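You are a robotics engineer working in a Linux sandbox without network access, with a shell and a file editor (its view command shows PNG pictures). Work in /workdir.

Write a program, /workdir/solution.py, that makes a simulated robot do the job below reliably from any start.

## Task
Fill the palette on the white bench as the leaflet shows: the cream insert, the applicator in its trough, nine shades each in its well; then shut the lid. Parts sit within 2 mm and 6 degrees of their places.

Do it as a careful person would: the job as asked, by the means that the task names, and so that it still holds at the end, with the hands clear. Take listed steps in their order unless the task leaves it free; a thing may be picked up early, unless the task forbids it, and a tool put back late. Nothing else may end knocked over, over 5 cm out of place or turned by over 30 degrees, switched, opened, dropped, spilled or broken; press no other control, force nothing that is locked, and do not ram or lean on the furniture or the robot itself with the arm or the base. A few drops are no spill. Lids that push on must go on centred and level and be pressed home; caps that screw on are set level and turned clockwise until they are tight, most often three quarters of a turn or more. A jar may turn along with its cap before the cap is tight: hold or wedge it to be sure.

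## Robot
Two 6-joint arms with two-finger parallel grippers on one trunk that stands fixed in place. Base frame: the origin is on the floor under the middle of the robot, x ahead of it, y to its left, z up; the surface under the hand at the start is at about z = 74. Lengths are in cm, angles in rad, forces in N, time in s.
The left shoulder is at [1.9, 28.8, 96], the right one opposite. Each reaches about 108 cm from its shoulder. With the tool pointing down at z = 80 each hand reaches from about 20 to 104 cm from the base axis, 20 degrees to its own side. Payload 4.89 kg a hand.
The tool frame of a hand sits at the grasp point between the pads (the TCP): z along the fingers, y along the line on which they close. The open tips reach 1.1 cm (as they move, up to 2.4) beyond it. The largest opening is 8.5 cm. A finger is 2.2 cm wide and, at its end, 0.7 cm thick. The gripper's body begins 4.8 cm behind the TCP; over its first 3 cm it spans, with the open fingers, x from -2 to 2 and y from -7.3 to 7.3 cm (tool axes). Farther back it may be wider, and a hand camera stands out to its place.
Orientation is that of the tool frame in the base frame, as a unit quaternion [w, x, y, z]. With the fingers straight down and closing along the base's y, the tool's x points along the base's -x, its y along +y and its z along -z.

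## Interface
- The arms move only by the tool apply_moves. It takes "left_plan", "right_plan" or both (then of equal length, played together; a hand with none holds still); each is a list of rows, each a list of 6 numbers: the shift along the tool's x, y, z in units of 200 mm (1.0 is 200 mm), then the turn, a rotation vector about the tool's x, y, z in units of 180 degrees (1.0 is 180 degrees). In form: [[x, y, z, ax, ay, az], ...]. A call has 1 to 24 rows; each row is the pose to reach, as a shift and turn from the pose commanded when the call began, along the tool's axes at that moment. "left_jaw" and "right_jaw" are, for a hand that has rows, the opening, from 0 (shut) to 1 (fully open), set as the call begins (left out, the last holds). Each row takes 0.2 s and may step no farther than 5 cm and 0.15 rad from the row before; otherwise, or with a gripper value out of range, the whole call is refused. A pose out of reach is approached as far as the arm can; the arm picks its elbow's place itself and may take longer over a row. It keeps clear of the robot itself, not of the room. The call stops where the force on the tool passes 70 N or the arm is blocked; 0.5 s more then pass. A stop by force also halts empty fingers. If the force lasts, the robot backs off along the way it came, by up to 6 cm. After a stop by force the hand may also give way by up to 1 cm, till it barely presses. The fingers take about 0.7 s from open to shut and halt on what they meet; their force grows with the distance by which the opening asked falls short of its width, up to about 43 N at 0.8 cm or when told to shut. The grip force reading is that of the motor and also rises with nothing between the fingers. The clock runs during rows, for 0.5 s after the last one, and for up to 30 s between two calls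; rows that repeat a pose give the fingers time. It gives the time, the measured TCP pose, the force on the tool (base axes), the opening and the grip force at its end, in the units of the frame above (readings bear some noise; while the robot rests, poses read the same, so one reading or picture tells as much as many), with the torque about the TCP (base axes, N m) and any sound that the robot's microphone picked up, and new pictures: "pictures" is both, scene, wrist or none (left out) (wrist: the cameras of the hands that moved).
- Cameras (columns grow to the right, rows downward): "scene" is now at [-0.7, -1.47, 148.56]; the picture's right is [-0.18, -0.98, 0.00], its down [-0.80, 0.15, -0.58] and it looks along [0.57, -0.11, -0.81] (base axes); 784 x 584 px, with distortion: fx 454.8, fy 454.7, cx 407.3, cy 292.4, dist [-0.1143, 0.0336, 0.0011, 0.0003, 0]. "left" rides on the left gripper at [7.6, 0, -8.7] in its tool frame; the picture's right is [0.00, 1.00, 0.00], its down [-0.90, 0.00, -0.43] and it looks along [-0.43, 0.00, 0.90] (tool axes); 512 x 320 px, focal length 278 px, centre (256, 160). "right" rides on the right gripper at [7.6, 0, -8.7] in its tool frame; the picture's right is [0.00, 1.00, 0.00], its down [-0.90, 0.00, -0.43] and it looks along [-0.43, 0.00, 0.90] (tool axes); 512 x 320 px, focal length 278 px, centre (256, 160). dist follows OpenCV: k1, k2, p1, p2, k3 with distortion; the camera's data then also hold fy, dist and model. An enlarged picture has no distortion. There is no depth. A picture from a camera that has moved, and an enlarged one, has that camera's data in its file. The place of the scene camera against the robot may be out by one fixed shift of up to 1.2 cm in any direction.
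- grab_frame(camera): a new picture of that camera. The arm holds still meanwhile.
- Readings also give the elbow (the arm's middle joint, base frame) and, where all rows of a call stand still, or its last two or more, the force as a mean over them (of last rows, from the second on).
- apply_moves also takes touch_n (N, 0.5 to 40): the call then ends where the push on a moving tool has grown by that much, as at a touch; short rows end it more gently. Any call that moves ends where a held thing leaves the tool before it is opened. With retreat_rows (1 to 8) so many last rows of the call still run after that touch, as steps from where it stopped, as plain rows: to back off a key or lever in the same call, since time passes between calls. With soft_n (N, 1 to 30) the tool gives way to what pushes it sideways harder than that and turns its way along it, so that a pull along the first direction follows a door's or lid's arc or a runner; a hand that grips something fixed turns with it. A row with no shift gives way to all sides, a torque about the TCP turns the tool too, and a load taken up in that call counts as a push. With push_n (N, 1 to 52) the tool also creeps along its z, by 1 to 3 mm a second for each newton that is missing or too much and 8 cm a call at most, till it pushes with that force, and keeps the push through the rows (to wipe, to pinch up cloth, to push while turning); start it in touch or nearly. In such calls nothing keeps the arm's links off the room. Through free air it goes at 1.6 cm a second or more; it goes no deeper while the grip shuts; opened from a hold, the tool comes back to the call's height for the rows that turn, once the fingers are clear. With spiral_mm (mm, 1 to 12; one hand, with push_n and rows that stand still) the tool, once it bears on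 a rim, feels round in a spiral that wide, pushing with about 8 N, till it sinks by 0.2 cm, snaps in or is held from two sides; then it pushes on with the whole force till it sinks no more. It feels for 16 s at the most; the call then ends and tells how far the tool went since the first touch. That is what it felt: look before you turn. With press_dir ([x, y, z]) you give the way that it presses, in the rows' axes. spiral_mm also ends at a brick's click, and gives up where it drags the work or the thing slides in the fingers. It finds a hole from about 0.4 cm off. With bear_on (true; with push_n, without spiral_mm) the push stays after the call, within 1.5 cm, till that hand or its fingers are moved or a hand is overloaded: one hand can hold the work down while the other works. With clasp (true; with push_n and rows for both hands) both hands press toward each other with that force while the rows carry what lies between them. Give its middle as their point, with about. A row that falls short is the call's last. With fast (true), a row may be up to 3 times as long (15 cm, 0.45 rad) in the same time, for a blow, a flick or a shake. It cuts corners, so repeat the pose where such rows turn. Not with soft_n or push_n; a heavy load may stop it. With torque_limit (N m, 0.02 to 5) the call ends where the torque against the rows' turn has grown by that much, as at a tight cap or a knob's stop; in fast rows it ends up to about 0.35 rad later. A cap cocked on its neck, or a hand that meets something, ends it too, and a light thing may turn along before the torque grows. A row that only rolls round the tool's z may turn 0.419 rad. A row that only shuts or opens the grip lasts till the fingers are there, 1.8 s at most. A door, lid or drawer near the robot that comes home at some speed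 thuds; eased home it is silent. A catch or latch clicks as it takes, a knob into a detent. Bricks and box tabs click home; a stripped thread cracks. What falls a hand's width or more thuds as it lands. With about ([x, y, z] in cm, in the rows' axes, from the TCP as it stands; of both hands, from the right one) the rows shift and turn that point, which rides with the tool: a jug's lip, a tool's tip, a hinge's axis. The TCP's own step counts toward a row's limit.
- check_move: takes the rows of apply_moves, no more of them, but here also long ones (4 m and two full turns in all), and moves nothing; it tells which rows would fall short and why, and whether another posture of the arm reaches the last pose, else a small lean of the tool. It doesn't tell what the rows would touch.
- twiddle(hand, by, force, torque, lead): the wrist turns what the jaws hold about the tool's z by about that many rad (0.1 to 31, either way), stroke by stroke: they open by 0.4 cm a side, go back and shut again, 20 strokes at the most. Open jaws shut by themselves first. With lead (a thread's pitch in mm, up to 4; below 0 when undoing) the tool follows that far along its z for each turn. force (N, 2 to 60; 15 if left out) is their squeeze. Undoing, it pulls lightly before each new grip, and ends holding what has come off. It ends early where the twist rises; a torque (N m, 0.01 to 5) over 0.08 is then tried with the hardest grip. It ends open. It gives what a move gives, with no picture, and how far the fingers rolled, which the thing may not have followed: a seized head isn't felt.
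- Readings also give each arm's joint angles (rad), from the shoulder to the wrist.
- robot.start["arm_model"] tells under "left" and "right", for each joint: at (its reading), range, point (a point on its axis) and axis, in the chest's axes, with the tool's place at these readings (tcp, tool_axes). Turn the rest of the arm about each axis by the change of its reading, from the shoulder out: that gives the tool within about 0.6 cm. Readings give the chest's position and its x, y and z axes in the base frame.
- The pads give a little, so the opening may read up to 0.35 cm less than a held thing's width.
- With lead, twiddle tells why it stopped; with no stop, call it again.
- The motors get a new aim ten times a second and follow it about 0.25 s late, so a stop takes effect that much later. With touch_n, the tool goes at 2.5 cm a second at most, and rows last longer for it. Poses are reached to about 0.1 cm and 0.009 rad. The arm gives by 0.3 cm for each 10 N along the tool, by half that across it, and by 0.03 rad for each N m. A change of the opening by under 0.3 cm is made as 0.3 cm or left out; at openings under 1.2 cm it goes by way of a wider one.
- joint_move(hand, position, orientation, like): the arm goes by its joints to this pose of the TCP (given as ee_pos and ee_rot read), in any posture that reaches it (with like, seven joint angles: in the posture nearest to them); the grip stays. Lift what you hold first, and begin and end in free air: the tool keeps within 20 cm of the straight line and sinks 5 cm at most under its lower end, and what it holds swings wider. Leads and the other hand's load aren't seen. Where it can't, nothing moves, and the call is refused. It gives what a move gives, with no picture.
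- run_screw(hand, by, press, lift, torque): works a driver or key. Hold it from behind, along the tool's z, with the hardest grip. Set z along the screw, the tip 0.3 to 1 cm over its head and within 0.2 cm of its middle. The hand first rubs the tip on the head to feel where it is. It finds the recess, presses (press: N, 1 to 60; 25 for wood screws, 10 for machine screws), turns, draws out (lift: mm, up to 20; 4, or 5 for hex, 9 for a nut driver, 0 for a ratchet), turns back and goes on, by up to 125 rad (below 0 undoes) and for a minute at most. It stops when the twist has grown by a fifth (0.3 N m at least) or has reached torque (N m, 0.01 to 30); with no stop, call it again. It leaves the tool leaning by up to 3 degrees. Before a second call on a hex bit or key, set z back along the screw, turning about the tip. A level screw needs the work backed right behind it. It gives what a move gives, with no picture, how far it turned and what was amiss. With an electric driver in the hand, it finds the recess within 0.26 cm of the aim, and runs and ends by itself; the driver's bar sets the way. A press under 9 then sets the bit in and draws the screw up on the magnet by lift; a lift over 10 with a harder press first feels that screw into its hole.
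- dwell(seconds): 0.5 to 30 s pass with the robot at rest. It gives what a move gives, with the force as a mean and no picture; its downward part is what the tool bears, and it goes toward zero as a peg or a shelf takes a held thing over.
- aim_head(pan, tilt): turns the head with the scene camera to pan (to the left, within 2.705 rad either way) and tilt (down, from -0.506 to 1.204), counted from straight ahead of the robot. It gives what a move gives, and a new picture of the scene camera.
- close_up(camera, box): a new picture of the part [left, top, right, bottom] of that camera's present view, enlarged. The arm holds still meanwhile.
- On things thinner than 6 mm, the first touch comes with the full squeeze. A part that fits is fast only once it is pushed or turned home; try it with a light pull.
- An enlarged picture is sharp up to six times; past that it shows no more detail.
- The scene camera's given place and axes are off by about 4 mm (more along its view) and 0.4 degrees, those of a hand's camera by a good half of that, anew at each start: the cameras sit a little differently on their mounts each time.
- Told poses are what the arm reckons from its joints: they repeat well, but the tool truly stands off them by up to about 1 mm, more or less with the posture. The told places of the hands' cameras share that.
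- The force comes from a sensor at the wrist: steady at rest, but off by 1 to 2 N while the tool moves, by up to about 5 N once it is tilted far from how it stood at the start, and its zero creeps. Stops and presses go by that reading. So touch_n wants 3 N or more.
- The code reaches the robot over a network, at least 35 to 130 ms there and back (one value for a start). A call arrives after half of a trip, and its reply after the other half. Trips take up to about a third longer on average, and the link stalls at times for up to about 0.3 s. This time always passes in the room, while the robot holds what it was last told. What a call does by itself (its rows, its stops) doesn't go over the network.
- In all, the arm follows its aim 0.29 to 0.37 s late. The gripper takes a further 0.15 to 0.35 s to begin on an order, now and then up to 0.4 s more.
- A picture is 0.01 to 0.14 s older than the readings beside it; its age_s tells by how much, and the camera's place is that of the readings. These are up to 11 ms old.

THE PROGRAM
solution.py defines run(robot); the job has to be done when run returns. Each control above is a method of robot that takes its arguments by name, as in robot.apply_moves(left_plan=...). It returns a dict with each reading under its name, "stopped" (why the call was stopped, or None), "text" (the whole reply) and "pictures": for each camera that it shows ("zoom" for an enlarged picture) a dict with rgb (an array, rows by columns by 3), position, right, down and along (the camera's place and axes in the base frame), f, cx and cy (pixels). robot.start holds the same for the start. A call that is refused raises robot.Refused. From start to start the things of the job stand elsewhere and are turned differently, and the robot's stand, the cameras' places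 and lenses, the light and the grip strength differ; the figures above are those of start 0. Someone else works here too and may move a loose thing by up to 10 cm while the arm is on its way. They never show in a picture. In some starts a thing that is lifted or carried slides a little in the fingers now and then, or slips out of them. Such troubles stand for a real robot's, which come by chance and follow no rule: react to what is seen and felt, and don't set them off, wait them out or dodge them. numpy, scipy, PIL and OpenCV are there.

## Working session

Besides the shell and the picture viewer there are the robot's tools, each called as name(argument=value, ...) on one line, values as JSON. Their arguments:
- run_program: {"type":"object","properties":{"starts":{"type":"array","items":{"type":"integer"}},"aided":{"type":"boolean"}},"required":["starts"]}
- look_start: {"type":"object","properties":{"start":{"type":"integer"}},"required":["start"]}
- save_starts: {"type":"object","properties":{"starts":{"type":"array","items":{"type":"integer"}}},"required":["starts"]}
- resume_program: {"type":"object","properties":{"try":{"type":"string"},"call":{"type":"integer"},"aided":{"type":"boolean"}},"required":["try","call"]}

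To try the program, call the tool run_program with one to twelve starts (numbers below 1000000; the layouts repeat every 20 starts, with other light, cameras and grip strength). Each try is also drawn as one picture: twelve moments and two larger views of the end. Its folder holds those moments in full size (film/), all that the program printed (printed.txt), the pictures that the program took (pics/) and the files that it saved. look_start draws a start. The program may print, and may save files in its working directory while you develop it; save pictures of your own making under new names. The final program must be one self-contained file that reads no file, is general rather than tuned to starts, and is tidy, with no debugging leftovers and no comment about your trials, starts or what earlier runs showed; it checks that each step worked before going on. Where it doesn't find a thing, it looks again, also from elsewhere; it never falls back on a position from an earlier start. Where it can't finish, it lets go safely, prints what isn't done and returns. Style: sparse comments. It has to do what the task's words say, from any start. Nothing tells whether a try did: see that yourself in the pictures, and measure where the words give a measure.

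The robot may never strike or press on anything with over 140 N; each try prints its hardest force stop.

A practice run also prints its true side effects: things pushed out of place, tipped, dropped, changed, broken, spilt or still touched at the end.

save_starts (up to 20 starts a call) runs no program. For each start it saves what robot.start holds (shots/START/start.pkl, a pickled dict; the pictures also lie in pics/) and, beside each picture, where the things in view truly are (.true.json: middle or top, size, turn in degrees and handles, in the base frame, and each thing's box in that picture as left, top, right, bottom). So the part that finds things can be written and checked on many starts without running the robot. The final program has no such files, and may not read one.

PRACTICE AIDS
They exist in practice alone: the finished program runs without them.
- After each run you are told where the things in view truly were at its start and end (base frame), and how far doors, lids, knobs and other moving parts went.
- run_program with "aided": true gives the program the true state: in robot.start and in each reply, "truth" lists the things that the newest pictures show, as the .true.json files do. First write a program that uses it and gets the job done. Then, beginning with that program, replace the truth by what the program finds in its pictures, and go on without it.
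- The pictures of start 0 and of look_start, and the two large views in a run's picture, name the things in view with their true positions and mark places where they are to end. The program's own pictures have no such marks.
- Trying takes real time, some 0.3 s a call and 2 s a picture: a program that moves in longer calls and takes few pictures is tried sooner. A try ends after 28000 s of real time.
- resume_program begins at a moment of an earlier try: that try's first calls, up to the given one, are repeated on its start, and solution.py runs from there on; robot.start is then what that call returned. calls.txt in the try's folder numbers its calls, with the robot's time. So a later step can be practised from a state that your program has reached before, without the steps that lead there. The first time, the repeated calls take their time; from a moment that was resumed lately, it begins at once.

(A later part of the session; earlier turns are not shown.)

```bash
cd /workdir && cat src/a_vision.py
```

```text
"""Fills the eyeshadow palette as its leaflet shows and shuts the lid. Lengths in cm, angles in rad."""
import copy
import itertools

import cv2
import numpy as np
from scipy import fft, ndimage
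from scipy.optimize import least_squares
from scipy.spatial.transform import Rotation

UP = np.array([0.0, 0.0, 1.0])
QUARTER = np.pi / 2
BENCH = 74.0
NO_BOXES = np.empty((0, 2, 3))

# The leaflet's rows, from the hinge toward the trough.
LEAFLET = [["ivory", "peach", "lemon"], ["pink", "coral", "marigold"], ["lilac", "berry", "cocoa"]]

# Each shade's shape, hue with its leeway (degrees), saturation, and brightness over that of the tray.
SHADES = {
    "ivory": ("square", 40, 25, (0.0, 0.4), (1.6, 99)),
    "peach": ("round", 26, 9, (0.45, 0.88), (1.45, 99)),
    "lemon": ("square", 52, 10, (0.55, 1.01), (1.2, 99)),
    "pink": ("square", -8, 14, (0.3, 0.7), (1.2, 99)),
    "coral": ("round", 3, 7, (0.55, 1.01), (1.45, 99)),
    "marigold": ("square", 33, 8, (0.8, 1.01), (1.2, 99)),
    "lilac": ("square", -92, 25, (0.2, 0.65), (1.2, 99)),
    "berry": ("round", -34, 20, (0.6, 1.01), (0.7, 99)),
    "cocoa": ("round", 19, 9, (0.45, 1.01), (0.4, 1.45)),
}

# The palette's frame lies in the middle of its rim's plane, with y toward the hinge.
PALETTE_HALF = (6.2, 7.25)
PALETTE_HEIGHT = 1.2
POCKET_Y, POCKET_HALF, POCKET_DEPTH = 1.05, 5.5, 0.48
TROUGH_Y, TROUGH_HALF = -5.75, 0.8
HINGE_Y, LID_LENGTH, LID_OPEN, LID_SHUT_HEIGHT = 7.2, 14.5, np.radians(140), 0.4
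INSERT_HALF, INSERT_THICK, WELL_HALF, PITCH = 5.45, 0.3, 1.36, 3.4
PAN_HALF, POWDER_HALF, PAN_THICK = 1.3, 1.245, 0.35
STICK_RADIUS, HANDLE_HALF, FERRULE_END, STICK_HALF = 0.35, 2.62, 3.63, 5.05
WELLS = {shade: np.array([(column - 1) * PITCH, (1 - row) * PITCH, 0.0])
         for row, shades in enumerate(LEAFLET) for column, shade in enumerate(shades)}


# ---------------------------------------------------------------- geometry

def wrap(angle, period=2 * np.pi):
    return (angle + period / 2) % period - period / 2


def spin(vector):
    return Rotation.from_rotvec(vector).as_matrix()


def apart(a, b):
    return float(np.hypot(*(a - b)[:2]))


def grid(xs, ys):
    return np.array([[x, y, 0.0] for x in xs for y in ys])


class Pose:
    def __init__(self, place, axes):
        self.p, self.R = np.array(place, float), np.array(axes, float)

    @classmethod
    def level(cls, place, yaw):
        return cls(place, spin(UP * yaw))

    @classmethod
    def leaning(cls, place, yaw, swing):
        return cls(place, spin(swing) @ spin(UP * yaw))

    def __call__(self, points):
        return self.p + np.asarray(points, float) @ self.R.T

    def __matmul__(self, other):
        return Pose(self(other.p), self.R @ other.R)

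    def local(self, points):
        return (points - self.p) @ self.R

    def inverse(self):
        return Pose(-self.p @ self.R, self.R.T)

    def nudged(self, change):
        """Shifted and turned along its own axes."""
        return Pose(self(change[:3]), self.R @ spin(change[3:]))

    def advanced(self, shift):
        """Shifted along its own axes."""
        return Pose(self(shift), self.R)

    def moved(self, shift):
        return Pose(self.p + shift, self.R)

    def at_height(self, z):
        return Pose([*self.p[:2], z], self.R)

    def change_to(self, other):
        return np.r_[self.local(other.p), Rotation.from_matrix(self.R.T @ other.R).as_rotvec()]

    @property
    def yaw(self):
        return float(np.arctan2(self.R[1, 0] - self.R[0, 1], self.R[0, 0] + self.R[1, 1]))

    @property
    def swing(self):
        """The turn about a level axis that is left when the yaw is taken out."""
        return Rotation.from_matrix(self.R @ spin(-UP * self.yaw)).as_rotvec()

    @property
    def tilt(self):
        return float(np.arccos(np.clip(self.R[2, 2], -1, 1)))


def mean_pose(poses):
    yaw = np.angle(sum(np.exp(1j * pose.yaw) for pose in poses))
    return Pose.level(np.mean([pose.p for pose in poses], 0), yaw)


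def inside_boxes(points, boxes):
    """How far points lie outside the nearest box; boxes are pairs of low and high corners."""
    points = points[..., None, :]
    return np.maximum(boxes[:, 0] - points, points - boxes[:, 1]).max(-1).min(-1)


def behind_boxes(eye, points, boxes):
    ray = points[..., None, :] - eye
    ray = np.where(np.abs(ray) < 1e-9, 1e-9, ray)
    a, b = (boxes[:, 0] - eye) / ray, (boxes[:, 1] - eye) / ray
    enter, leave = np.minimum(a, b).max(-1), np.maximum(a, b).min(-1)
    return ((enter < leave) & (enter < 1) & (leave > 0)).any(-1)


# ---------------------------------------------------------------- pictures

def white_of(rgb):
    """The colour cast: the commonest tint among the bright pixels."""
    pixels = rgb[::3, ::3].reshape(-1, 3).astype(float)
    pixels = pixels[(pixels.max(1) < 250) & (pixels.min(1) > 30)]
    if len(pixels) < 50:
        return np.ones(3)
    tint = np.log(pixels) - np.log(pixels).mean(1, keepdims=True)
    weight = pixels.min(1) ** 2
    mode = np.average(tint, 0, weight)
    for spread in (0.2, 0.1, 0.05, 0.05):
        mode = np.average(tint, 0, weight * np.exp(-((tint - mode) ** 2).sum(1) / (2 * spread ** 2)) + 1e-9)
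    return np.exp(mode)


def hue_saturation(rgb):
    hsv = cv2.cvtColor(np.asarray(rgb, np.float32).reshape(1, -1, 3), cv2.COLOR_RGB2HSV)[0]
    return wrap(hsv[:, 0], 360), hsv[:, 1]


class View:
    """A picture with its camera; `boxes`, in the frame `tool`, hide what lies behind them."""

    def __init__(self, picture, white=None, mount=np.zeros(6), tool=None, boxes=None):
        self.white = white_of(picture["rgb"]) if white is None else white
        self.image = (picture["rgb"] / self.white).astype(np.float32)
        self.told = Pose(picture["position"], np.array([picture[k] for k in ("right", "down", "along")]).T)
        self.camera = self.told.nudged(mount)
        self.focal, self.centre = picture["f"], np.array([picture["cx"], picture["cy"]]) - 0.5
        self.tool, self.boxes = tool, boxes
        self.brightest = np.percentile(self.image[::4, ::4].min(-1), 90)
        self.searches = {}

    def pixels(self, points):
        q = self.camera.local(points)
        return self.focal * q[..., :2] / np.maximum(q[..., 2:], 1e-3) + self.centre

    def density(self, point):
        return self.focal / np.linalg.norm(point - self.camera.p)

    def shows(self, points):
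        pixels = self.pixels(points)
        seen = ((pixels > 1) & (pixels < np.array(self.image.shape[1::-1]) - 2)).all(-1)
        if self.boxes is not None:
            seen &= ~behind_boxes(self.tool.local(self.camera.p), self.tool.local(points), self.boxes)
        return seen

    def colours(self, points, blur=0.0):
        image = cv2.GaussianBlur(self.image, (0, 0), blur) if blur > 0.4 else self.image
        pixels = self.pixels(points).astype(np.float32)
        rows = pixels.reshape(-1, pixels.shape[-2], 2)
        found = cv2.remap(image, rows[..., 0], rows[..., 1], cv2.INTER_LINEAR, borderMode=cv2.BORDER_REPLICATE)
        return found.reshape(*pixels.shape[:-1], 3)

    def hidden_by(self, boxes):
        view = copy.copy(self)
        view.boxes, view.searches = np.r_[self.boxes, boxes], {}
        return view

    def faces(self, pose):
        sight = pose.local(self.camera.p)
        return sight[2] > 0.4 * np.linalg.norm(sight)

    def visible_colours(self, points):
        return self.colours(points)[self.shows(points)]

    def roughness(self, points):
        """For those of the points that show: 0 on bare ground, up to 1 at the edge of anything."""
        around = points[:, None] + grid(*[(-0.05, 0.05)] * 2)
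        logs = np.log(self.colours(around, 0.07 * self.density(points[0])) + 12)
        return np.minimum(np.linalg.norm(np.ptp(logs, axis=1), axis=-1) / 0.15, 1)[self.shows(points)]

    def at_height(self, point, z):
        """Where the ray through a point comes to that height."""
        ray = point - self.camera.p
        return self.camera.p + ray * (z - self.camera.p[2]) / ray[2]

    def on_plane(self, pixels, pose, camera=None, height=0.0):
        """Where the pixels' rays come to that height in a pose's frame."""
        camera = camera or self.camera
        rays = np.c_[(pixels - self.centre) / self.focal, np.ones(len(pixels))] @ camera.R.T @ pose.R
        eye = pose.local(camera.p)
        return eye + rays * ((height - eye[2]) / rays[:, 2])[:, None]


# ---------------------------------------------------------------- outlines

SAMPLES = 9
EDGE_SWELL = 0.015


def edge(start, end, normal, wall, piece, height=0.0):
    """A straight top edge in pieces; its normal points off the face, over a wall that deep."""
    start, end = np.array([*start, height]), np.array([*end, height])
    count = max(1, round(np.linalg.norm(end - start) / piece))
    points = np.linspace(start, end, count * SAMPLES).reshape(count, SAMPLES, 3)
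    return [(row, np.tile([*normal, 0.0], (SAMPLES, 1)), wall) for row in points]


def rectangle(middle, half, outward, wall, piece, corner=0.2):
    pieces = []
    for axis, sign in itertools.product((0, 1), (-1, 1)):
        normal = np.eye(2)[axis] * sign
        along = np.eye(2)[1 - axis] * (half[1 - axis] - corner)
        foot = np.array(middle[:2]) + normal * half[axis]
        pieces += edge(foot - along, foot + along, normal * outward, wall, piece)
    return pieces


def circle(radius, wall, count):
    angles = np.linspace(0, 2 * np.pi, count * SAMPLES, endpoint=False).reshape(count, SAMPLES)
    normals = np.stack([np.cos(angles), np.sin(angles), 0 * angles], -1)
    return [(row * radius, row, wall) for row in normals]


class Outline:
    """Edge pieces, with `contrast`, which rates the colour profiles taken across them."""

    def __init__(self, pieces, contrast):
        self.points, self.normals, self.walls = (np.array(column) for column in zip(*pieces))
        self.contrast = contrast


def orange_ends(profiles):
    return -np.gradient(profiles[..., 0] - profiles[..., 2], axis=-1)


def cream_ends(profiles):
    return -np.gradient(profiles.mean(-1), axis=-1) / 5


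def colour_changes(profiles):
    slope = np.gradient(profiles, axis=-2)
    grey = slope.mean(-1, keepdims=True)
    return np.sqrt(((slope - grey) ** 2).sum(-1) + 0.4 * grey[..., 0] ** 2)


def tint_changes(profiles):
    """Rises where the colour departs from that of the face, whatever the shading."""
    tint = profiles[:, :4].mean(1, keepdims=True) + 1e-3
    tint /= np.linalg.norm(tint, axis=-1, keepdims=True)
    foreign = np.linalg.norm(profiles - (profiles * tint).sum(-1, keepdims=True) * tint, axis=-1)
    ceiling = np.linalg.norm(profiles[:, :4].mean(1), axis=-1, keepdims=True) + 40
    return np.gradient(np.minimum(foreign, ceiling), axis=-1)


def trace(view, pose, outline, reach):
    """Finds, within reach of each piece, the first clear edge met on the way off the face."""
    density = view.density(pose.p)
    step = max(0.5 / density, reach / 40)
    offsets = np.arange(-reach - 2 * step, reach + 2.5 * step, step)
    middle, normal = outline.points[:, SAMPLES // 2], outline.normals[:, SAMPLES // 2]
    eye = pose.local(view.camera.p)
    wall_shown = np.maximum(((eye - middle) * normal).sum(1) * outline.walls / eye[2], 0)
    points = pose(outline.points[:, :, None] + outline.normals[:, :, None] * offsets[:, None])
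    usable = view.shows(pose(outline.points[:, ::SAMPLES // 2])).all(1)
    ranked = np.sort(view.colours(points), axis=1)
    profiles = ndimage.gaussian_filter1d(ranked[:, 2:-2].mean(1), max(0.7, 0.012 / step), axis=1)
    strength = outline.contrast(profiles) / (step * density) * view.shows(points[:, SAMPLES // 2])
    inner = strength[:, 1:-1]
    peaks = (inner >= strength[:, :-2]) & (inner > strength[:, 2:]) & (strength[:, 2:] != 0)
    peaks &= inner > np.maximum(0.4 * inner.max(1, keepdims=True), 0.5)
    found = np.flatnonzero(usable & peaks.any(1))
    at = peaks[found].argmax(1) + 1
    before, top, after = (strength[found, at + k] for k in (-1, 0, 1))
    shift = offsets[at] + step * 0.5 * (before - after) / (before - 2 * top + after)
    pixels = view.pixels(pose(middle[found] + normal[found] * shift[:, None]))
    scale = np.sqrt(0.012 ** 2 + (0.4 / density) ** 2 + wall_shown[found] ** 2)
    return Trace(view, pixels, middle[found], normal[found], scale, int(usable.sum()))


class Trace:
    def __init__(self, view, pixels, points, normals, scale, sought):
        self.view, self.pixels, self.points, self.normals = view, pixels, points, normals
        self.scale, self.sought = scale, sought

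    def misfit(self, pose, camera=None, swell=0.0):
        seen = self.view.on_plane(self.pixels, pose, camera, self.points[:, 2])
        return (((seen - self.points) * self.normals).sum(1) - swell) / self.scale


def solve(misfit, spread, start, leeway):
    """Robust least squares over parameters that are zero but for `spread`."""
    spread = np.asarray(spread, float)

    def residuals(scaled):
        errors = misfit(scaled * spread)
        return np.r_[np.sign(errors) * leeway * np.sqrt(np.log1p((errors / leeway) ** 2)), scaled]

    return least_squares(residuals, start / spread, method="lm", xtol=1e-4, ftol=1e-4).x * spread


def fit(views, outline, guess, spread, reach=0.3, slack=0.03):
    """Refines a pose on the edges in the views, whose cameras may stand off by `slack`.

    Gives the pose with the share of edges that agree.
    """
    slacks = [slack] * (2 * len(views)) if len(views) > 1 else []

    def poses(values):
        pose = guess.nudged(values[:6])
        return [pose.moved([x, y, 0]) for x, y in values[7:].reshape(-1, 2)] or [pose]

    def misfits(values):
        return [t.misfit(pose, swell=values[6]) for t, pose in zip(traces, poses(values))]

    change = np.zeros(7 + len(slacks))
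    for distance, leeway in ((reach, 8), (reach * 0.7, 4), (0.12, 2), (0.1, 1.5)):
        traces = [trace(view, pose, outline, max(distance, 3 / view.density(pose.p)))
                  for view, pose in zip(views, poses(change))]
        change = solve(lambda values: np.concatenate(misfits(values)), (*spread, EDGE_SWELL, *slacks), change, leeway)
    agreeing = [t.normals[np.abs(misfit) < 2.5] for t, misfit in zip(traces, misfits(change))]
    normals = np.concatenate(agreeing)[:, :2]
    pinned = np.linalg.eigvalsh(normals.T @ normals)[0] > 1.5
    return guess.nudged(change[:6]), len(normals) / sum(t.sought for t in traces) if pinned else 0.0


def calibrate(views, outline, guess):
    """Finds the camera's true seat on the hand from views of one level outline at a known height."""
    traces = []
    for view, start in views:
        pose, _ = fit([view], outline, start, (0.3, 0.3, 0.4, 0.01, 0.01, 0.03), 0.4)
        traces.append(trace(view, pose, outline, max(0.1, 3 / view.density(pose.p))))

    def misfit(values):
        pose = guess.nudged(np.r_[values[6:8], 0, 0, 0, values[8]])
        return np.concatenate([t.misfit(pose, t.view.told.nudged(values[:6])) for t in traces])

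    values = np.zeros(9)
    for leeway in (20, 4, 1.5):
        values = solve(misfit, (0.3, 0.3, 0.3, 0.006, 0.006, 0.006, 1, 1, 0.1), values, leeway)
    share = np.sum(np.abs(misfit(values)) < 2.5) / max(1, sum(t.sought for t in traces))
    return values[:6], guess.nudged(np.r_[values[6:8], 0, 0, 0, values[8]]), share


# ---------------------------------------------------------------- searching a picture

def candidates(view, outline, centre, radius, turns, density, count):
    """Poses near `centre` at which the picture's edges run along the outline, best first."""
    size = np.abs(outline.points).max() * np.sqrt(2)
    cells = fft.next_fast_len(int(2 * (radius + size) * density) + 2)
    axis = (np.arange(cells) - cells // 2) / density
    points = centre + np.stack([*np.meshgrid(axis, axis, indexing="ij"), np.zeros((cells, cells))], -1)
    plan = np.log(view.colours(points, 0.5 * view.density(centre) / density) + 12)
    plan = cv2.GaussianBlur(plan, (0, 0), 0.8)
    slope = np.gradient(plan, axis=0) + 1j * np.gradient(plan, axis=1)
    grey = slope.mean(-1, keepdims=True)
    slope = np.concatenate([2 * (slope - grey), grey], -1)
    seen = cv2.resize(view.shows(points[::2, ::2]).astype(np.float32), (cells, cells))
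    field = (slope ** 2).sum(-1) / ((np.abs(slope) ** 2).sum(-1) + 0.03 ** 2)
    spectrum = fft.fft2((field * seen).astype(np.complex64))
    edges = outline.points.reshape(-1, 3)
    ahead = edges + 0.01 * np.cross(UP, outline.normals.reshape(-1, 3))
    plane, scores = Pose.level(centre, 0), []
    for turn in turns:
        places, next_places = (view.on_plane(view.pixels(centre + a @ turn.T), plane) @ [density, density * 1j, 0]
                               for a in (edges, ahead))
        template = np.zeros((cells, cells), np.complex64)
        at = np.round(places.real).astype(int) % cells, np.round(places.imag).astype(int) % cells
        np.add.at(template, at, -np.exp(2j * np.angle(next_places - places)) / len(places))
        scores.append(fft.ifft2(spectrum * fft.fft2(template).conj()).real)
    scores = np.array(scores) * (np.abs(points - centre).max(-1) <= radius)
    peaks = np.argwhere((scores > 0.2) & (scores == ndimage.maximum_filter(scores, (3, 5, 5), mode="wrap")))
    peaks = sorted(map(tuple, peaks), key=lambda peak: -scores[peak])[:count]
    return [(float(scores[peak]), Pose(points[peak[1:]], turns[peak[0]])) for peak in peaks]


def share_of(colours, hue, hue_range, low, high=1.01):
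    if len(colours) == 0:
        return 0.0
    hues, saturations = hue_saturation(colours)
    hue_fits = (np.abs(wrap(hues - hue, 360)) < hue_range) | (saturations < 0.16)
    return float(np.mean(hue_fits & (saturations >= low) & (saturations < high)))


def tray_around(view, points):
    """The brightness at the points if they lie on a dark tray, else None."""
    colours = view.visible_colours(points)
    if len(colours) < len(points) / 3:
        return None
    colour = np.median(colours, 0)
    return colour.mean() if colour.mean() < 0.65 * view.brightest and np.ptp(colour) < 0.25 * colour.max() else None


class Part:
    """What can be searched for: an outline, the turns at which it repeats and a test of its colours.

    A part's frame lies on its top (the applicator's on its axis). `perch` is that frame's height over the
    palette's rim while the part rests in its tray, `depth` how far below the frame the fingertips take it,
    `shifts` how far off its middle they may, and `agreement` the share of its edges that a true find shows.
    """

    leans = (0.15, 0.3)

    def spot(self, view, centre, radius, avoid=(), leaning=False):
        """The best match in the picture as (score, pose), or None."""
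        key = (id(self.outline), *centre, radius, leaning)
        if key not in view.searches:
            swings = [lean * np.array([np.cos(a), np.sin(a), 0]) for lean in self.leans
                      for a in np.linspace(0, 2 * np.pi, int(4 + 10 * lean), endpoint=False)] if leaning else [0 * UP]
            turns = [spin(swing) @ spin(UP * k * self.period / self.turns)
                     for swing in swings if not leaning or view.faces(Pose(centre, spin(swing)))
                     for k in range(self.turns)]
            view.searches[key] = candidates(view, self.outline, centre, radius, turns, self.density, 150)
        rated = [(score * self.likeness(view, pose), pose) for score, pose in view.searches[key]
                 if all(apart(pose.p, place) > 1.5 for place in avoid)]
        best = max(rated, key=lambda match: match[0], default=(0, None))
        return best if best[0] > self.least else None

    @property
    def held_outline(self):
        return self.outline

    def upright(self, pose):
        """The pose without any turn that the part's shape doesn't show."""
        return pose

    def leans_much(self, pose):
        return pose.tilt * self.half[0] > 0.2

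    @property
    def blocks(self):
        """The middle and half size of each solid piece."""
        return [((0, 0), self.half)]

    def corners(self, pose):
        return np.array([pose(list(itertools.product((x - a, x + a), (y - b, y + b), self.heights)))
                         for (x, y), (a, b) in self.blocks]).reshape(-1, 3)

    def boxes(self, pose):
        corners = self.corners(pose).reshape(-1, 8, 3)
        return np.stack([corners.min(1) - 0.1, corners.max(1) + 0.1], 1)


class Palette(Part):
    name, period, turns, density, least = "palette", 2 * np.pi, 90, 3.5, 0.35
    half = PALETTE_HALF
    outline = Outline(edge((-5.9, -7.25), (5.9, -7.25), (0, -1), PALETTE_HEIGHT, 1.3)
                      + edge((-6.2, -6.9), (-6.2, 6.5), (-1, 0), PALETTE_HEIGHT, 1.3)
                      + edge((6.2, -6.9), (6.2, 6.5), (1, 0), PALETTE_HEIGHT, 1.3)
                      + rectangle((0, POCKET_Y), (POCKET_HALF, POCKET_HALF), -1, POCKET_DEPTH, 1.3, 0.4)
                      + rectangle((0, TROUGH_Y), (POCKET_HALF, TROUGH_HALF), -1, 0.8, 1.3, 0.4),
                      orange_ends)

    def rim_share(self, view, pose):
        rim = np.r_[grid((-5.85, 5.85), np.linspace(-6.5, 6.5, 14)), grid(np.linspace(-5, 5, 11), (-6.9, -4.7, 6.9))]
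        return share_of(view.visible_colours(pose(rim)), 24, 13, 0.5)

    def likeness(self, view, pose):
        trough = grid(np.linspace(-5, 5, 11), TROUGH_Y + np.linspace(-0.6, 0.6, 7))
        green = share_of(view.visible_colours(pose(trough)), 110, 50, 0.25)
        shown = view.shows(pose(self.outline.points[:, 0])).mean()
        return self.rim_share(view, pose) * min(1.0, 0.58 + green / 0.25) / max(0.6, shown)


def well_edges(middles, piece):
    return [part for middle in middles
            for part in rectangle(middle, (WELL_HALF, WELL_HALF), -1, INSERT_THICK, piece)]


class Insert(Part):
    name, period, turns, density, least = "insert", QUARTER, 30, 6, 0.3
    half, heights = (INSERT_HALF, INSERT_HALF), (-INSERT_THICK, 0.0)
    width, opening, squeeze, loose, depth, perch = 2 * (PITCH - WELL_HALF), 4.8, 3.65, 4.5, 0.65, 0.4
    shifts, agreement = (0.0, -PITCH, PITCH), 0.65
    outline = Outline(well_edges(WELLS.values(), 0.8) + rectangle((0, 0), (INSERT_HALF,) * 2, 1, INSERT_THICK, 1.3),
                      cream_ends)
    ribs = PITCH * np.array([-1.5, -0.5, 0.5, 1.5])
    blocks = [(np.roll([rib, 0], k), np.roll([PITCH / 2 - WELL_HALF, INSERT_HALF], k)) for rib in ribs for k in (0, 1)]

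    def likeness(self, view, pose):
        along = np.linspace(-5, 5, 9)
        colours = view.visible_colours(pose(np.r_[grid(self.ribs, along), grid(along, self.ribs)]))
        return share_of(colours, 40, 25, 0.0, 0.5)


class Applicator(Part):
    name, period, turns, density, least = "applicator", np.pi, 45, 8, 0.3
    half, heights = (STICK_HALF, STICK_RADIUS), (-STICK_RADIUS, STICK_RADIUS)
    width, opening, squeeze, loose, depth, perch = 2 * STICK_RADIUS, 2.0, 0.3, 1.3, 0.5, 0.42
    shifts, agreement = (0.0, -1.3, 1.3), 0.55
    pieces = [piece for side in (-1, 1) for piece in
              edge((-2.4, side * STICK_RADIUS), (2.4, side * STICK_RADIUS), (0, side), 0, 0.6)
              + edge((side * HANDLE_HALF, -0.12), (side * HANDLE_HALF, 0.12), (side, 0), 0, 0.12, 0.34)
              + edge((side * FERRULE_END, -0.12), (side * FERRULE_END, 0.12), (side, 0), 0, 0.12, 0.28)]
    outline, on_dark = Outline(pieces, colour_changes), Outline(pieces, cream_ends)

    def upright(self, pose):
        x, y, z = pose.R[:, 0]
        return Pose(pose.p, spin(UP * np.arctan2(y, x)) @ spin([0, -np.arcsin(z), 0]))

    def likeness(self, view, pose):
        handle, *ends = (view.visible_colours(pose(grid(xs, (-0.1, 0, 0.1)) + 0.2 * UP)) for xs in (
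            np.linspace(-2.2, 2.2, 9), (-3.3, -3.1, -2.9), (2.9, 3.1, 3.3), (-4.6, -4.3, -4.0), (4.0, 4.3, 4.6)))
        if min(len(colours) for colours in (handle, *ends)) == 0:
            return 0.0
        copper = min(share_of(ferrule, 28, 16, 0.25) for ferrule in ends[:2])
        dark = max(np.median(tip) for tip in ends[2:]) < 0.45 * np.median(handle)
        on_tray = tray_around(view, pose(grid(np.linspace(-2, 2, 5), (-1.6, 1.6)))) is not None
        return dark * share_of(handle, 40, 25, 0.0, 0.45) * min(1.0, 3 * copper) * (1.0 if on_tray else 0.7)


class Pan(Part):
    density, least, leans, agreement = 10, 0.4, (0.3, 0.55, 0.8, 1.05), 0.8
    half, heights = (PAN_HALF, PAN_HALF), (-PAN_THICK, 0.0)
    width, opening, squeeze, loose, depth, perch = 2 * PAN_HALF, 3.4, 2.2, 2.68, 0.54, 0.45
    outlines = {"square": Outline(rectangle((0, 0), (POWDER_HALF,) * 2, 1, 0, 0.5), tint_changes),
                "round": Outline(circle(POWDER_HALF, 0, 16), tint_changes)}
    pale = Outline(rectangle((0, 0), ((POWDER_HALF + PAN_HALF) / 2,) * 2, 1, 0, 0.5), colour_changes)

    def __init__(self, name):
        self.name = name
        self.shape, self.hue, self.hue_range, self.saturation, self.over_tray = SHADES[name]
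        self.outline = self.pale if name == "ivory" else self.outlines[self.shape]
        self.period, self.turns = (QUARTER, 12) if self.shape == "square" else (0.0, 1)
        self.shifts = (0.0, -0.6, 0.6, -1.1, 1.1) if self.shape == "square" else (0.0, -0.5, 0.5)

    @property
    def held_outline(self):
        return self.outlines[self.shape]

    def likeness(self, view, pose):
        colours = view.visible_colours(pose(grid(*[np.linspace(-0.65, 0.65, 5)] * 2)))
        if len(colours) < 10:
            return 0.0
        colour = np.median(colours, 0)
        if not share_of(colour[None], self.hue, self.hue_range, *self.saturation):
            return 0.0
        around = pose(self.outline.points[:, 0] + self.outline.normals[:, 0] * 0.45)
        if self.name == "ivory" and colour.max() < 0.8 * np.median(view.colours(around).max(-1)):
            return 0.0
        tray = tray_around(view, pose(self.outline.points[:, 0] * 1.9))
        if tray is None:
            return 0.7
        return float(self.over_tray[0] < colour.max() / tray < self.over_tray[1])
```

```bash
cd /workdir && cat src/b_hand.py; sed -n 1,330p src/c_job.py
```

```text
PALETTE, INSERT, APPLICATOR = Palette(), Insert(), Applicator()
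PANS = [Pan(shade) for shade in WELLS]


# ---------------------------------------------------------------- hands

# A hand's pose is that of its grasp point with z up, y along the closing line and the camera toward -x.
FLIP = np.diag([-1.0, 1.0, -1.0])
FULL_OPENING, FINGER = 8.5, 0.72


def tip_reach(width):
    return float(np.interp(width, (0, 1.7, 2.6, 3.4, 4.3, 5.1, 6.8, 8.5),
                           (2.39, 2.43, 2.39, 2.31, 2.19, 2.07, 1.66, 1.08)))


def tips_at(point, yaw, width):
    return Pose.level(point + UP * tip_reach(width), yaw)


def tip_corners(width):
    return grid((-1.1, 1.1), np.array([-1, 1]) * (width / 2 + FINGER))


def footprints(width):
    """The ground that the fingertips need."""
    across = width / 2 + np.linspace(0, FINGER + 0.2, 6)
    return grid(np.linspace(-1.25, 1.25, 13), np.r_[-across, across])


def finger_boxes(width):
    half, tip = width / 2, -tip_reach(width)
    slices = ((1.1, 0.8, 0.0, 1.6), (1.2, 1.3, 1.6, 3.2), (1.4, 2.4, 3.2, 4.4), (2.0, 3.4, 4.4, 6.5))
    return np.array([np.sort([[-x, side * (half + 0.12), tip + low], [x, side * (half + y), tip + high]], 0)
                     for side in (-1, 1) for x, y, low, high in slices])


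def hand_boxes(width):
    links = min(7.3, width / 2 + 5)
    body = [[[-2, -links, 4.1], [2, links, 7.8]], [[-4, -5, 7.8], [4, 5, 40]], [[-9.5, -4.5, 6.9], [0, 4.5, 12]]]
    return np.r_[finger_boxes(width), body]


def between(start, goal, step):
    a, b = (np.r_[pose.p, pose.yaw, pose.swing] for pose in (start, goal))
    count = int(np.ceil(max(np.linalg.norm((b - a)[:3]) / step, np.linalg.norm((b - a)[3:]) / 0.12, 1e-3)))
    return [Pose.leaning(row[:3], row[3], row[4:]) for row in np.linspace(a, b, count + 1)[1:]]


def picture_of(reply):
    return next(iter(reply["pictures"].values()))


def zoom_box(frame, camera, point, half):
    """The part of a camera's frame that shows `half` cm to all sides of the point."""
    size = np.array(frame.image.shape[1::-1], float)
    q = camera.local(point)
    extent = size / 2 * np.clip(half * frame.focal / q[2] / (size[1] / 2), 1 / 6, 1)
    middle = np.clip(frame.focal * q[:2] / q[2] + frame.centre, extent, size - extent)
    return [int(round(value)) for value in (*(middle - extent), *(middle + extent))]


class Hand:
    def __init__(self, robot, name, reply):
        self.robot, self.name, self.side = robot, name, 1 if name == "left" else -1
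        self.clicked = False
        self.read(reply)
        self.aim = self.pose
        self.frame = View(picture_of(robot.grab_frame(camera=name)))
        self.camera_seat = self.pose.inverse() @ self.frame.told
        self.white, self.mount, self.rim = None, np.zeros(6), None
        self.middles = []
        self.parked, self.travel = False, np.zeros(3)

    def read(self, reply):
        w, x, y, z = reply[self.name + "_ee_rot"]
        self.pose = Pose(reply[self.name + "_ee_pos"], Rotation.from_quat([x, y, z, w]).as_matrix() @ FLIP)
        self.width = reply[self.name + "_gripper_width"]
        self.grip = reply[self.name + "_grip_force"]
        self.lift = reply[self.name + "_contact_force"][2]
        self.stopped = reply.get("stopped")
        self.clicked |= any("heard" in line and "click" in line for line in reply.get("text", "").splitlines())

    @property
    def tips(self):
        return self.pose.p[2] - tip_reach(self.width)

    @property
    def middle(self):
        """Where along the closing line the camera has seen held things."""
        return float(np.median(self.middles)) if self.middles else 0.0

    @property
    def sides(self):
        """Three turns of the wrist that show a thing from different sides, the nearest first."""
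        return np.array([1.5, 0, -1.5]) * (1 if self.aim.yaw > 0 else -1)

    def holds(self, part):
        return abs(self.width - part.width) < 0.2 and self.grip > 5

    def play(self, poses, width=None, **options):
        """One call through these poses. Tells whether it ran to its end."""
        changes = np.array([self.aim.change_to(pose) for pose in poses])
        options[self.name + "_plan"] = np.c_[changes[:, :3] @ FLIP / 20, changes[:, 3:] @ FLIP / np.pi].tolist()
        if width is not None:
            options[self.name + "_jaw"] = float(np.clip(width / FULL_OPENING, 0, 1))
        self.read(self.robot.apply_moves(**options))
        self.parked, self.travel = False, self.pose.p - self.aim.p
        lag = poses[-1].change_to(self.pose)
        arrived = not self.stopped and np.linalg.norm(lag[:3]) < 0.6 and np.linalg.norm(lag[3:]) < 0.04
        self.aim = poses[-1].nudged(lag / 2) if arrived else self.pose
        return arrived

    def go(self, *goals, width=None, step=4.5, rest=0, **options):
        """Straight lines through the goals. Tells whether the hand got to the last."""
        poses = [pose for start, goal in zip((self.aim, *goals), goals) for pose in between(start, goal, step)]
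        poses += poses[-1:] * rest
        return all(self.play(poses[k:k + 24], width, **options) for k in range(0, len(poses), 24))

    def go_to_height(self, z, **options):
        return self.go(self.aim.at_height(z), **options)

    def lowest(self, axes, part, held):
        """How high over the grasp point the lowest corner of the fingers or a held part lies."""
        tips = tip_corners(self.width) - UP * tip_reach(self.width)
        return float((np.r_[tips, part.corners(held)] @ axes[2]).min())

    def set_jaw(self, width):
        self.play([self.aim] * 3, width)

    def feel_to(self, goal, step=0.1):
        """Moves the hand gently. Tells whether it met something on the way."""
        self.go(goal, step=step, touch_n=3)
        return bool(self.stopped)

    def feel_down_to(self, z, step=0.1):
        return self.feel_to(self.aim.at_height(z), step)

    def lift_off(self):
        self.go(self.aim.moved(0.6 * UP), step=0.12)

    def settle(self, goal, leeway=0.05):
        """Works the joints' friction out with small shakes until the hand stands on the goal."""
        for _ in range(7):
            error = self.pose.change_to(goal)
            if np.hypot(*error[:2]) < 0.022 and abs(error[2]) < leeway and abs(error[5]) < 0.004:
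                return
            target = self.aim.nudged(0.7 * error)
            shakes = ((-0.15, 0.15, 0.1), (0.1, -0.1, 0), (-0.05, 0.05, 0), (0, 0, 0), (0, 0, 0))
            if not self.go(*[target.advanced(shake) for shake in shakes]):
                return

    def look_at_load(self, part):
        return self.look(self.pose([-0.6, 0, -2.4]), max(3.0, part.half[0] * 1.1))

    def look(self, point=None, half=None):
        if point is None:
            reply = self.robot.grab_frame(camera=self.name)
        else:
            box = zoom_box(self.frame, self.pose @ self.camera_seat, point, half)
            reply = self.robot.close_up(camera=self.name, box=box)
        return View(picture_of(reply), self.white, self.mount, self.pose, finger_boxes(self.width))


# ---------------------------------------------------------------- the job

TOLERANCE = 0.2
CARRY_HEIGHT, DROP_HEIGHT = 1.4, 0.05
SAFE_HEIGHT = 13.5
OVER_LEAFLET = BENCH + 33
FREE = (0.3, 0.3, 0.6, 0.2, 0.2, 0.1)
LEVEL = (0.15, 0.15, 0.01, 0.001, 0.001, 0.01)
LYING = (0.2, 0.2, 0.01, 0.001, 0.001, 0.03)
GRIPPED = (0.07, 0.06, 0.01, 0.003, 0.01, 0.02)
SLID = (0.004, 0.06, 0.25, 0.003, 0.02, 0.02)
LOOKALIKES = {"peach": "cocoa", "cocoa": "peach"}
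PARTS = [INSERT, APPLICATOR, *PANS]


class Stuck(Exception):
    """The job can't go on."""


def yaws_like(yaw, period):
    """The wrist's turns that match a yaw, those with the camera toward the robot first."""
    period = period or np.pi / 12
    return sorted((y for y in wrap(yaw, period) + period * np.arange(-12, 13) if abs(y) < 2.2), key=abs)


def lid_edge(angle, length=LID_LENGTH):
    return np.array([0.0, HINGE_Y - length * np.cos(angle), length * np.sin(angle)])


OPEN_LID = np.array([lid_edge(LID_OPEN, length) + [x, 0, 0] for length in np.linspace(0.5, LID_LENGTH, 15)
                     for x in np.linspace(-PALETTE_HALF[0], PALETTE_HALF[0], 13)])


def lid_gap(palette, poses, boxes):
    lid = palette(OPEN_LID)
    return min(inside_boxes(pose.local(lid), boxes).min() for pose in poses)


def over_rim(points):
    """Which points, in the palette's frame, lie over it but not over its pocket."""
    in_pocket = np.abs(points[:, :2] - [0, POCKET_Y]).max(1) < POCKET_HALF
    return (np.abs(points[:, :2]) < PALETTE_HALF).all(1) & ~in_pocket


def in_rim(points):
    """Which points, in the palette's frame, lie within its rim or its hinge."""
    return over_rim(points) & (points[:, 2] < np.where(points[:, 1] > HINGE_Y - 0.4, 0.3, -0.1))


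def best_of(fits):
    return max(fits, key=lambda found: found[1])


class Job:
    def __init__(self, robot):
        self.robot = robot
        self.hands = [Hand(robot, name, robot.start) for name in ("left", "right")]
        self.seen, self.false_leads = {}, []
        self.drawn = np.zeros(3)
        self.placed, self.flaws, self.shaken = set(), {}, False

    @property
    def palette(self):
        return self.seen["palette"]

    @property
    def left_to_do(self):
        return [part for part in PARTS if part not in self.placed]

    @property
    def safe(self):
        """The height of the grasp point at which the fingers pass over the open lid."""
        return BENCH + PALETTE_HEIGHT + SAFE_HEIGHT

    def place_of(self, hand, part):
        """Where a part's frame is to end."""
        if part is PALETTE:
            offset = np.zeros(3)
        elif part is APPLICATOR:
            offset = [0, TROUGH_Y, -0.5]
        else:
            offset = WELLS.get(part.name, 0) + np.array([0, POCKET_Y, -POCKET_DEPTH - part.heights[0]])
        return self.palette.at_height(hand.rim) @ Pose.level(offset, 0)

    # ------------------------------------------------------------ getting about

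    def rise(self, hand):
        if hand.tips < BENCH + PALETTE_HEIGHT + 0.8:
            hand.lift_off()
        if hand.aim.p[2] < self.safe - 0.5:
            hand.go_to_height(self.safe)

    def park(self, hand):
        for _ in range(3):
            if hand.parked:
                return
            self.rise(hand)
            drawn_back = Pose.level([min(hand.aim.p[0], 55), *hand.aim.p[1:]], hand.aim.yaw)
            hand.parked = hand.go(drawn_back, Pose.level([55, 45 * hand.side, BENCH + 40], 0))
        if not hand.parked:
            raise Stuck(f"the {hand.name} arm can't get out of the way")

    def nearer_hand(self, point):
        divide = self.palette.p[1] + 2 if "palette" in self.seen else 0.0
        hand, other = self.hands if point[1] > divide else self.hands[::-1]
        self.park(other)
        return hand

    def hand_for(self, point):
        hand = self.nearer_hand(point)
        if hand.rim is None:
            self.prepare(hand)
        return hand

    def fly(self, hand, goal, **options):
        """Over the lid to a pose, and gently down. Tells whether nothing was in the way."""
        self.rise(hand)
        level = max(self.safe, goal.p[2], hand.aim.p[2] if hand.aim.p[0] > 66 else 0)
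        arrived = hand.go(hand.aim.at_height(max(level, hand.aim.p[2])), goal.at_height(level),
                          goal.at_height(max(self.safe, goal.p[2])), rest=1, **options)
        return arrived and (goal.p[2] >= self.safe or hand.go(goal, step=1, rest=1, touch_n=5))

    def look_down(self, hand, point, yaw, half=None, height=0.0, past=3.0, aside=0.0, **options):
        self.fly(hand, Pose.level([*point[:2], self.safe + height], yaw).advanced([past, aside, 0]), **options)
        return hand.look(point, half) if half else hand.look()

    def look_from_high(self, hand, point, half, aside=0.0):
        return self.look_down(hand, point, 0.0, half, OVER_LEAFLET - self.safe, -3, aside)

    def route(self, hand, goal, boxes):
        """The shortest low way to the goal that keeps clear of the lid, else the way over it."""
        start = hand.aim
        margin = min(1.2, lid_gap(self.palette, (start, goal), boxes) - 0.15)

        def clear(a, b):
            return lid_gap(self.palette, between(a, b, 1.5), boxes) > margin

        def length(way):
            return sum(apart(a.p, b.p) + abs(a.yaw - b.yaw) for a, b in itertools.pairwise([start, *way, goal]))

        if clear(start, goal):
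            return [goal]
        farthest = max(start.p[0], goal.p[0], self.palette.p[0] + 5) + 6
        stops = [Pose.level([x, y, max(start.p[2], goal.p[2])], yaw) for yaw in (start.yaw, goal.yaw)
                 for x, y, _ in self.palette(grid((-16, -13, -10.5, 0, 10.5, 13, 16), np.arange(-2, 31, 3.5)))
                 if np.hypot(x, y) > 33 and x < farthest]
        ways = itertools.product([a for a in stops if clear(start, a)], [b for b in stops if clear(b, goal)])
        over = start.at_height(self.safe + 1), goal.at_height(self.safe + 1)
        return [*next((way for way in sorted(ways, key=length)[:400] if clear(*way)), over), goal]

    def carry(self, hand, part, held, goal):
        boxes = np.r_[hand_boxes(hand.width), part.boxes(held)]
        for stop in self.route(hand, goal, boxes):
            if not hand.go(stop, step=3, rest=1) or not hand.holds(part):
                return False
        return True

    # ------------------------------------------------------------ finding things

    def avoided(self, part):
        others = [self.seen[name].p for name in self.seen if name == LOOKALIKES.get(part.name)]
        return others + [place for name, place in self.false_leads if name == part.name]

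    def lies_there(self, part, pose):
        """Whether views from several sides agree on a find, which they don't on a print on the leaflet."""
        hand, centre = self.nearer_hand(pose.p), np.array([*pose.p[:2], BENCH + 1.0])
        places = []
        for aside in (-8, 8, 0):
            match = part.spot(self.look_from_high(hand, centre, max(part.half) + 3, aside), centre, 2.5)
            if match and any(apart(match[1].p, place) < 1.0 for place in places):
                return True
            places += [match[1].p] if match else []
        return False

    def best_match(self, part, searches):
        last = self.seen.get(part.name)
        for _ in range(3):
            matches = [match for view, centre, radius in searches
                       if (match := part.spot(view, centre, radius, self.avoided(part)))]
            if not matches:
                break
            score, pose = max(matches, key=lambda match: match[0] - (apart(match[1].p, last.p) / 150 if last else 0))
            if score > 0.8 or self.lies_there(part, pose):
                self.seen[part.name] = pose
                return True
            self.false_leads.append((part.name, pose.p))
        return False

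    def survey(self, parts, pan=0.0):
        """Looks over the bench with the head camera."""
        for hand in self.hands:
            self.park(hand)
        frame = View(picture_of(self.robot.aim_head(pan=pan, tilt=0.92)))
        searches = []
        for y in (36, 0, -36):
            centre = np.array([57, y, BENCH + 1.4])
            reply = self.robot.close_up(camera="scene", box=zoom_box(frame, frame.camera, centre, 26))
            searches.append((View(picture_of(reply), frame.white), centre, 27))
        return all([self.best_match(part, searches) for part in parts])

    def sweep(self, part):
        """Looks over the bench with the hands' cameras."""
        searches = []
        for hand, other in (self.hands, self.hands[::-1]):
            self.park(other)
            for x, y in itertools.product((40, 58, 74), (6, 34)):
                centre = np.array([x, y * hand.side, BENCH + 1.0])
                searches.append((self.look_from_high(hand, centre, 16), centre, 16))
        return self.best_match(part, searches)

    def look_around(self, hand, part, point):
        """Looks for a part from several sides of where it was."""
        centre = np.array([*point[:2], BENCH + 1.0])
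        views = (self.look_down(hand, centre, yaw, 14, height=9, past=past)
                 for yaw, past in ((0, -3), (1.5, -3), (-1.5, -3), (0, -10)))
        return any(self.best_match(part, [(view, centre, 13)]) for view in views)

    def search(self, part):
        """Looks for a part all over the bench."""
        for pan in (0.0, 0.4, -0.4):
            if self.survey([part], pan) or (pan == 0 and self.sweep(part)):
                return
            self.false_leads = []
        raise Stuck(f"the {part.name} is nowhere to be seen")

    def measure_palette(self, hand, load=NO_BOXES):
        for side, past in ((0, -2), (0, -2), (1, -2), (0, 1), (1, -5), (0, -2)):
            guess = self.palette.at_height(hand.rim or BENCH + PALETTE_HEIGHT)
            view = self.look_down(hand, guess.p, yaws_like(guess.yaw, QUARTER)[side], past=past).hidden_by(load)
            match = PALETTE.spot(view, guess.p, 12)
            if match and apart(match[1].p, guess.p) > 3:
                self.seen["palette"] = match[1]
            elif match:
                depth = 0.03 if hand.rim else 0.4
                pose, share = fit([view], PALETTE.outline, match[1], (0.3, 0.3, depth, 0.002, 0.002, 0.05), 0.5)
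                if share > 0.6:
                    self.seen["palette"] = Pose.level([*pose.p[:2], guess.p[2]], pose.yaw)
                    return view
            else:
                self.search(PALETTE)
                self.park(self.hands[hand is self.hands[0]])
        raise Stuck("the palette can't be measured")

    def touch_front(self, hand, height):
        """Sets the fingertips on the palette's front wall, or on the lid over it. Gives their height."""
        yaw = yaws_like(self.palette.yaw + QUARTER, np.pi)[0]
        above = tips_at(self.palette([0, TROUGH_Y, height + 0.9]), yaw, 2.6)
        return hand.tips if self.fly(hand, above, width=2.6) and hand.feel_down_to(above.p[2] - 1.8) else None

    def prepare(self, hand):
        """Feels the rim's height and learns, from views of the palette, how the camera sits on the hand."""
        for _ in range(3):
            hand.white = self.measure_palette(hand).white
            rim = self.touch_front(hand, 0.0)
            if rim is None:
                continue
            centre, yaw = self.palette.at_height(rim).p, yaws_like(self.palette.yaw, QUARTER)[0]
            hand.lift_off()
            hand.go(hand.aim.moved(3.5 * UP), Pose.level(centre + 7 * UP, yaw), rest=1)
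            views = [hand.look()] + [self.look_down(hand, centre, turn, 10, past=-1) for turn in (1.4, 0, -1.4)]
            matches = [PALETTE.spot(view, centre, 2) for view in views]
            if all(matches):
                mount, pose, share = calibrate([(view, match[1]) for view, match in zip(views, matches)],
                                               PALETTE.outline, self.palette.at_height(rim))
                if share > 0.75:
                    hand.mount, hand.rim, self.seen["palette"] = mount, rim, pose
                    return
        raise Stuck(f"the {hand.name} camera can't be checked against the palette")

    # ------------------------------------------------------------ picking up

    def is_perched(self, hand, part, pose):
        """Whether a part rests in its tray as it was laid out."""
        level = abs(pose.p[2] - hand.rim - part.perch) < 0.3 and not part.leans_much(pose)
        return level and apart(pose.p, self.palette.p) > 9

    def grips(self, hand, part, pose, palette, missed=(), views=()):
        """The hand's poses for taking a part that keep clear of the lid, the best first."""
        yaws, perched = yaws_like(pose.yaw, part.period), self.is_perched(hand, part, pose)
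        shifts = [0.0] if perched and part is not INSERT else part.shifts
        views = () if perched or part is INSERT else views
        # Fingers that reach under a part may catch what it lies on.
        depth = part.depth if perched or pose.p[2] < hand.rim - 0.15 else 0.05 - part.heights[0]
        if part is INSERT and perched:
            # Fingers closing on the ribs that lie on the tray's rails would take the tray along.
            yaws = [yaw for yaw in yaws if abs(wrap(yaw - self.rails_bearing(pose), np.pi)) > QUARTER / 2]
        swing = pose.swing * min(1.0, 0.6 / pose.tilt) if part.leans_much(pose) else 0 * UP
        uphill = np.cross(UP, pose.swing) / pose.tilt if part in PANS and pose.tilt > 0.09 else 0 * UP
        rated = []
        for yaw, shift in itertools.product(yaws, shifts):
            along = spin(UP * yaw)[:, 0] @ uphill
            tips = Pose.leaning(pose.p, yaw, swing).advanced([shift + 0.4 * along, -hand.middle, -depth])
            goal = tips.advanced(UP * tip_reach(part.width))
            gap = lid_gap(palette, [goal.moved(UP * rise) for rise in (0, 2.5, 5.5)], hand_boxes(part.opening))
            ground = tips(footprints(part.opening))
            clutter = np.concatenate([[0.0], *(view.roughness(ground) for view in views)]).mean()
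            tried = sum(np.exp(-apart(goal.p, old.p) ** 2) for old in missed if abs(wrap(yaw - old.yaw, np.pi)) < 0.5)
            cost = 0.3 * abs(yaw) + 0.6 * abs(shift) + 4 * (uphill @ uphill - along ** 2) + 15 * clutter + 3 * tried
            rated.append((cost + (gap < 1.2) + 3 * in_rim(palette.local(ground)).any(), gap, goal))
        rated.sort(key=lambda grip: grip[0])
        return [goal for cost, gap, goal in rated if gap > 0.4 and cost < rated[0][0] + 3.5]

    def rails_bearing(self, insert):
        """The rails under the insert point to the nearest pan."""
        ways = [self.seen[pan.name].p - insert.p for pan in PANS if pan.name in self.seen]
        x, y, _ = min(ways, key=np.linalg.norm, default=insert.R[:, 0])
        return np.arctan2(y, x)

    def slide_palette(self, hand, shift):
        """Draws the palette over the bench with the fingertips on its front wall."""
        self.measure_palette(hand)
        start, self.shaken = self.palette.p, True
        if self.touch_front(hand, 0.0) is not None:
            hand.go(hand.aim.moved(-0.2 * UP))
            hand.go(hand.aim.moved(shift), step=0.4, rest=1)
            self.seen["palette"] = self.palette.moved(shift)
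        self.measure_palette(hand)
        self.drawn += (self.palette.p - start) * [1, 1, 0]

    def make_room(self, hand, has_room, attempt):
        """Draws the palette away from its lid's side, to where `has_room` is true of it."""
        away = spin(UP * (0, 1.0, -1.0)[attempt % 3]) @ -self.palette.R[:, 1]
        needed = (d for d in np.arange(1, 8, 0.5) if has_room(self.palette.moved(away * d)))
        self.slide_palette(hand, away * (next(needed, 4.0) + 0.3))

    def measure(self, part, views, guesses, spread=FREE, reach=0.3, slack=0.03):
        """A loose part's pose, which may be tilted, and how well it fits."""
        fits = [fit(facing, part.outline, guess, spread, reach, slack) for guess in guesses
```

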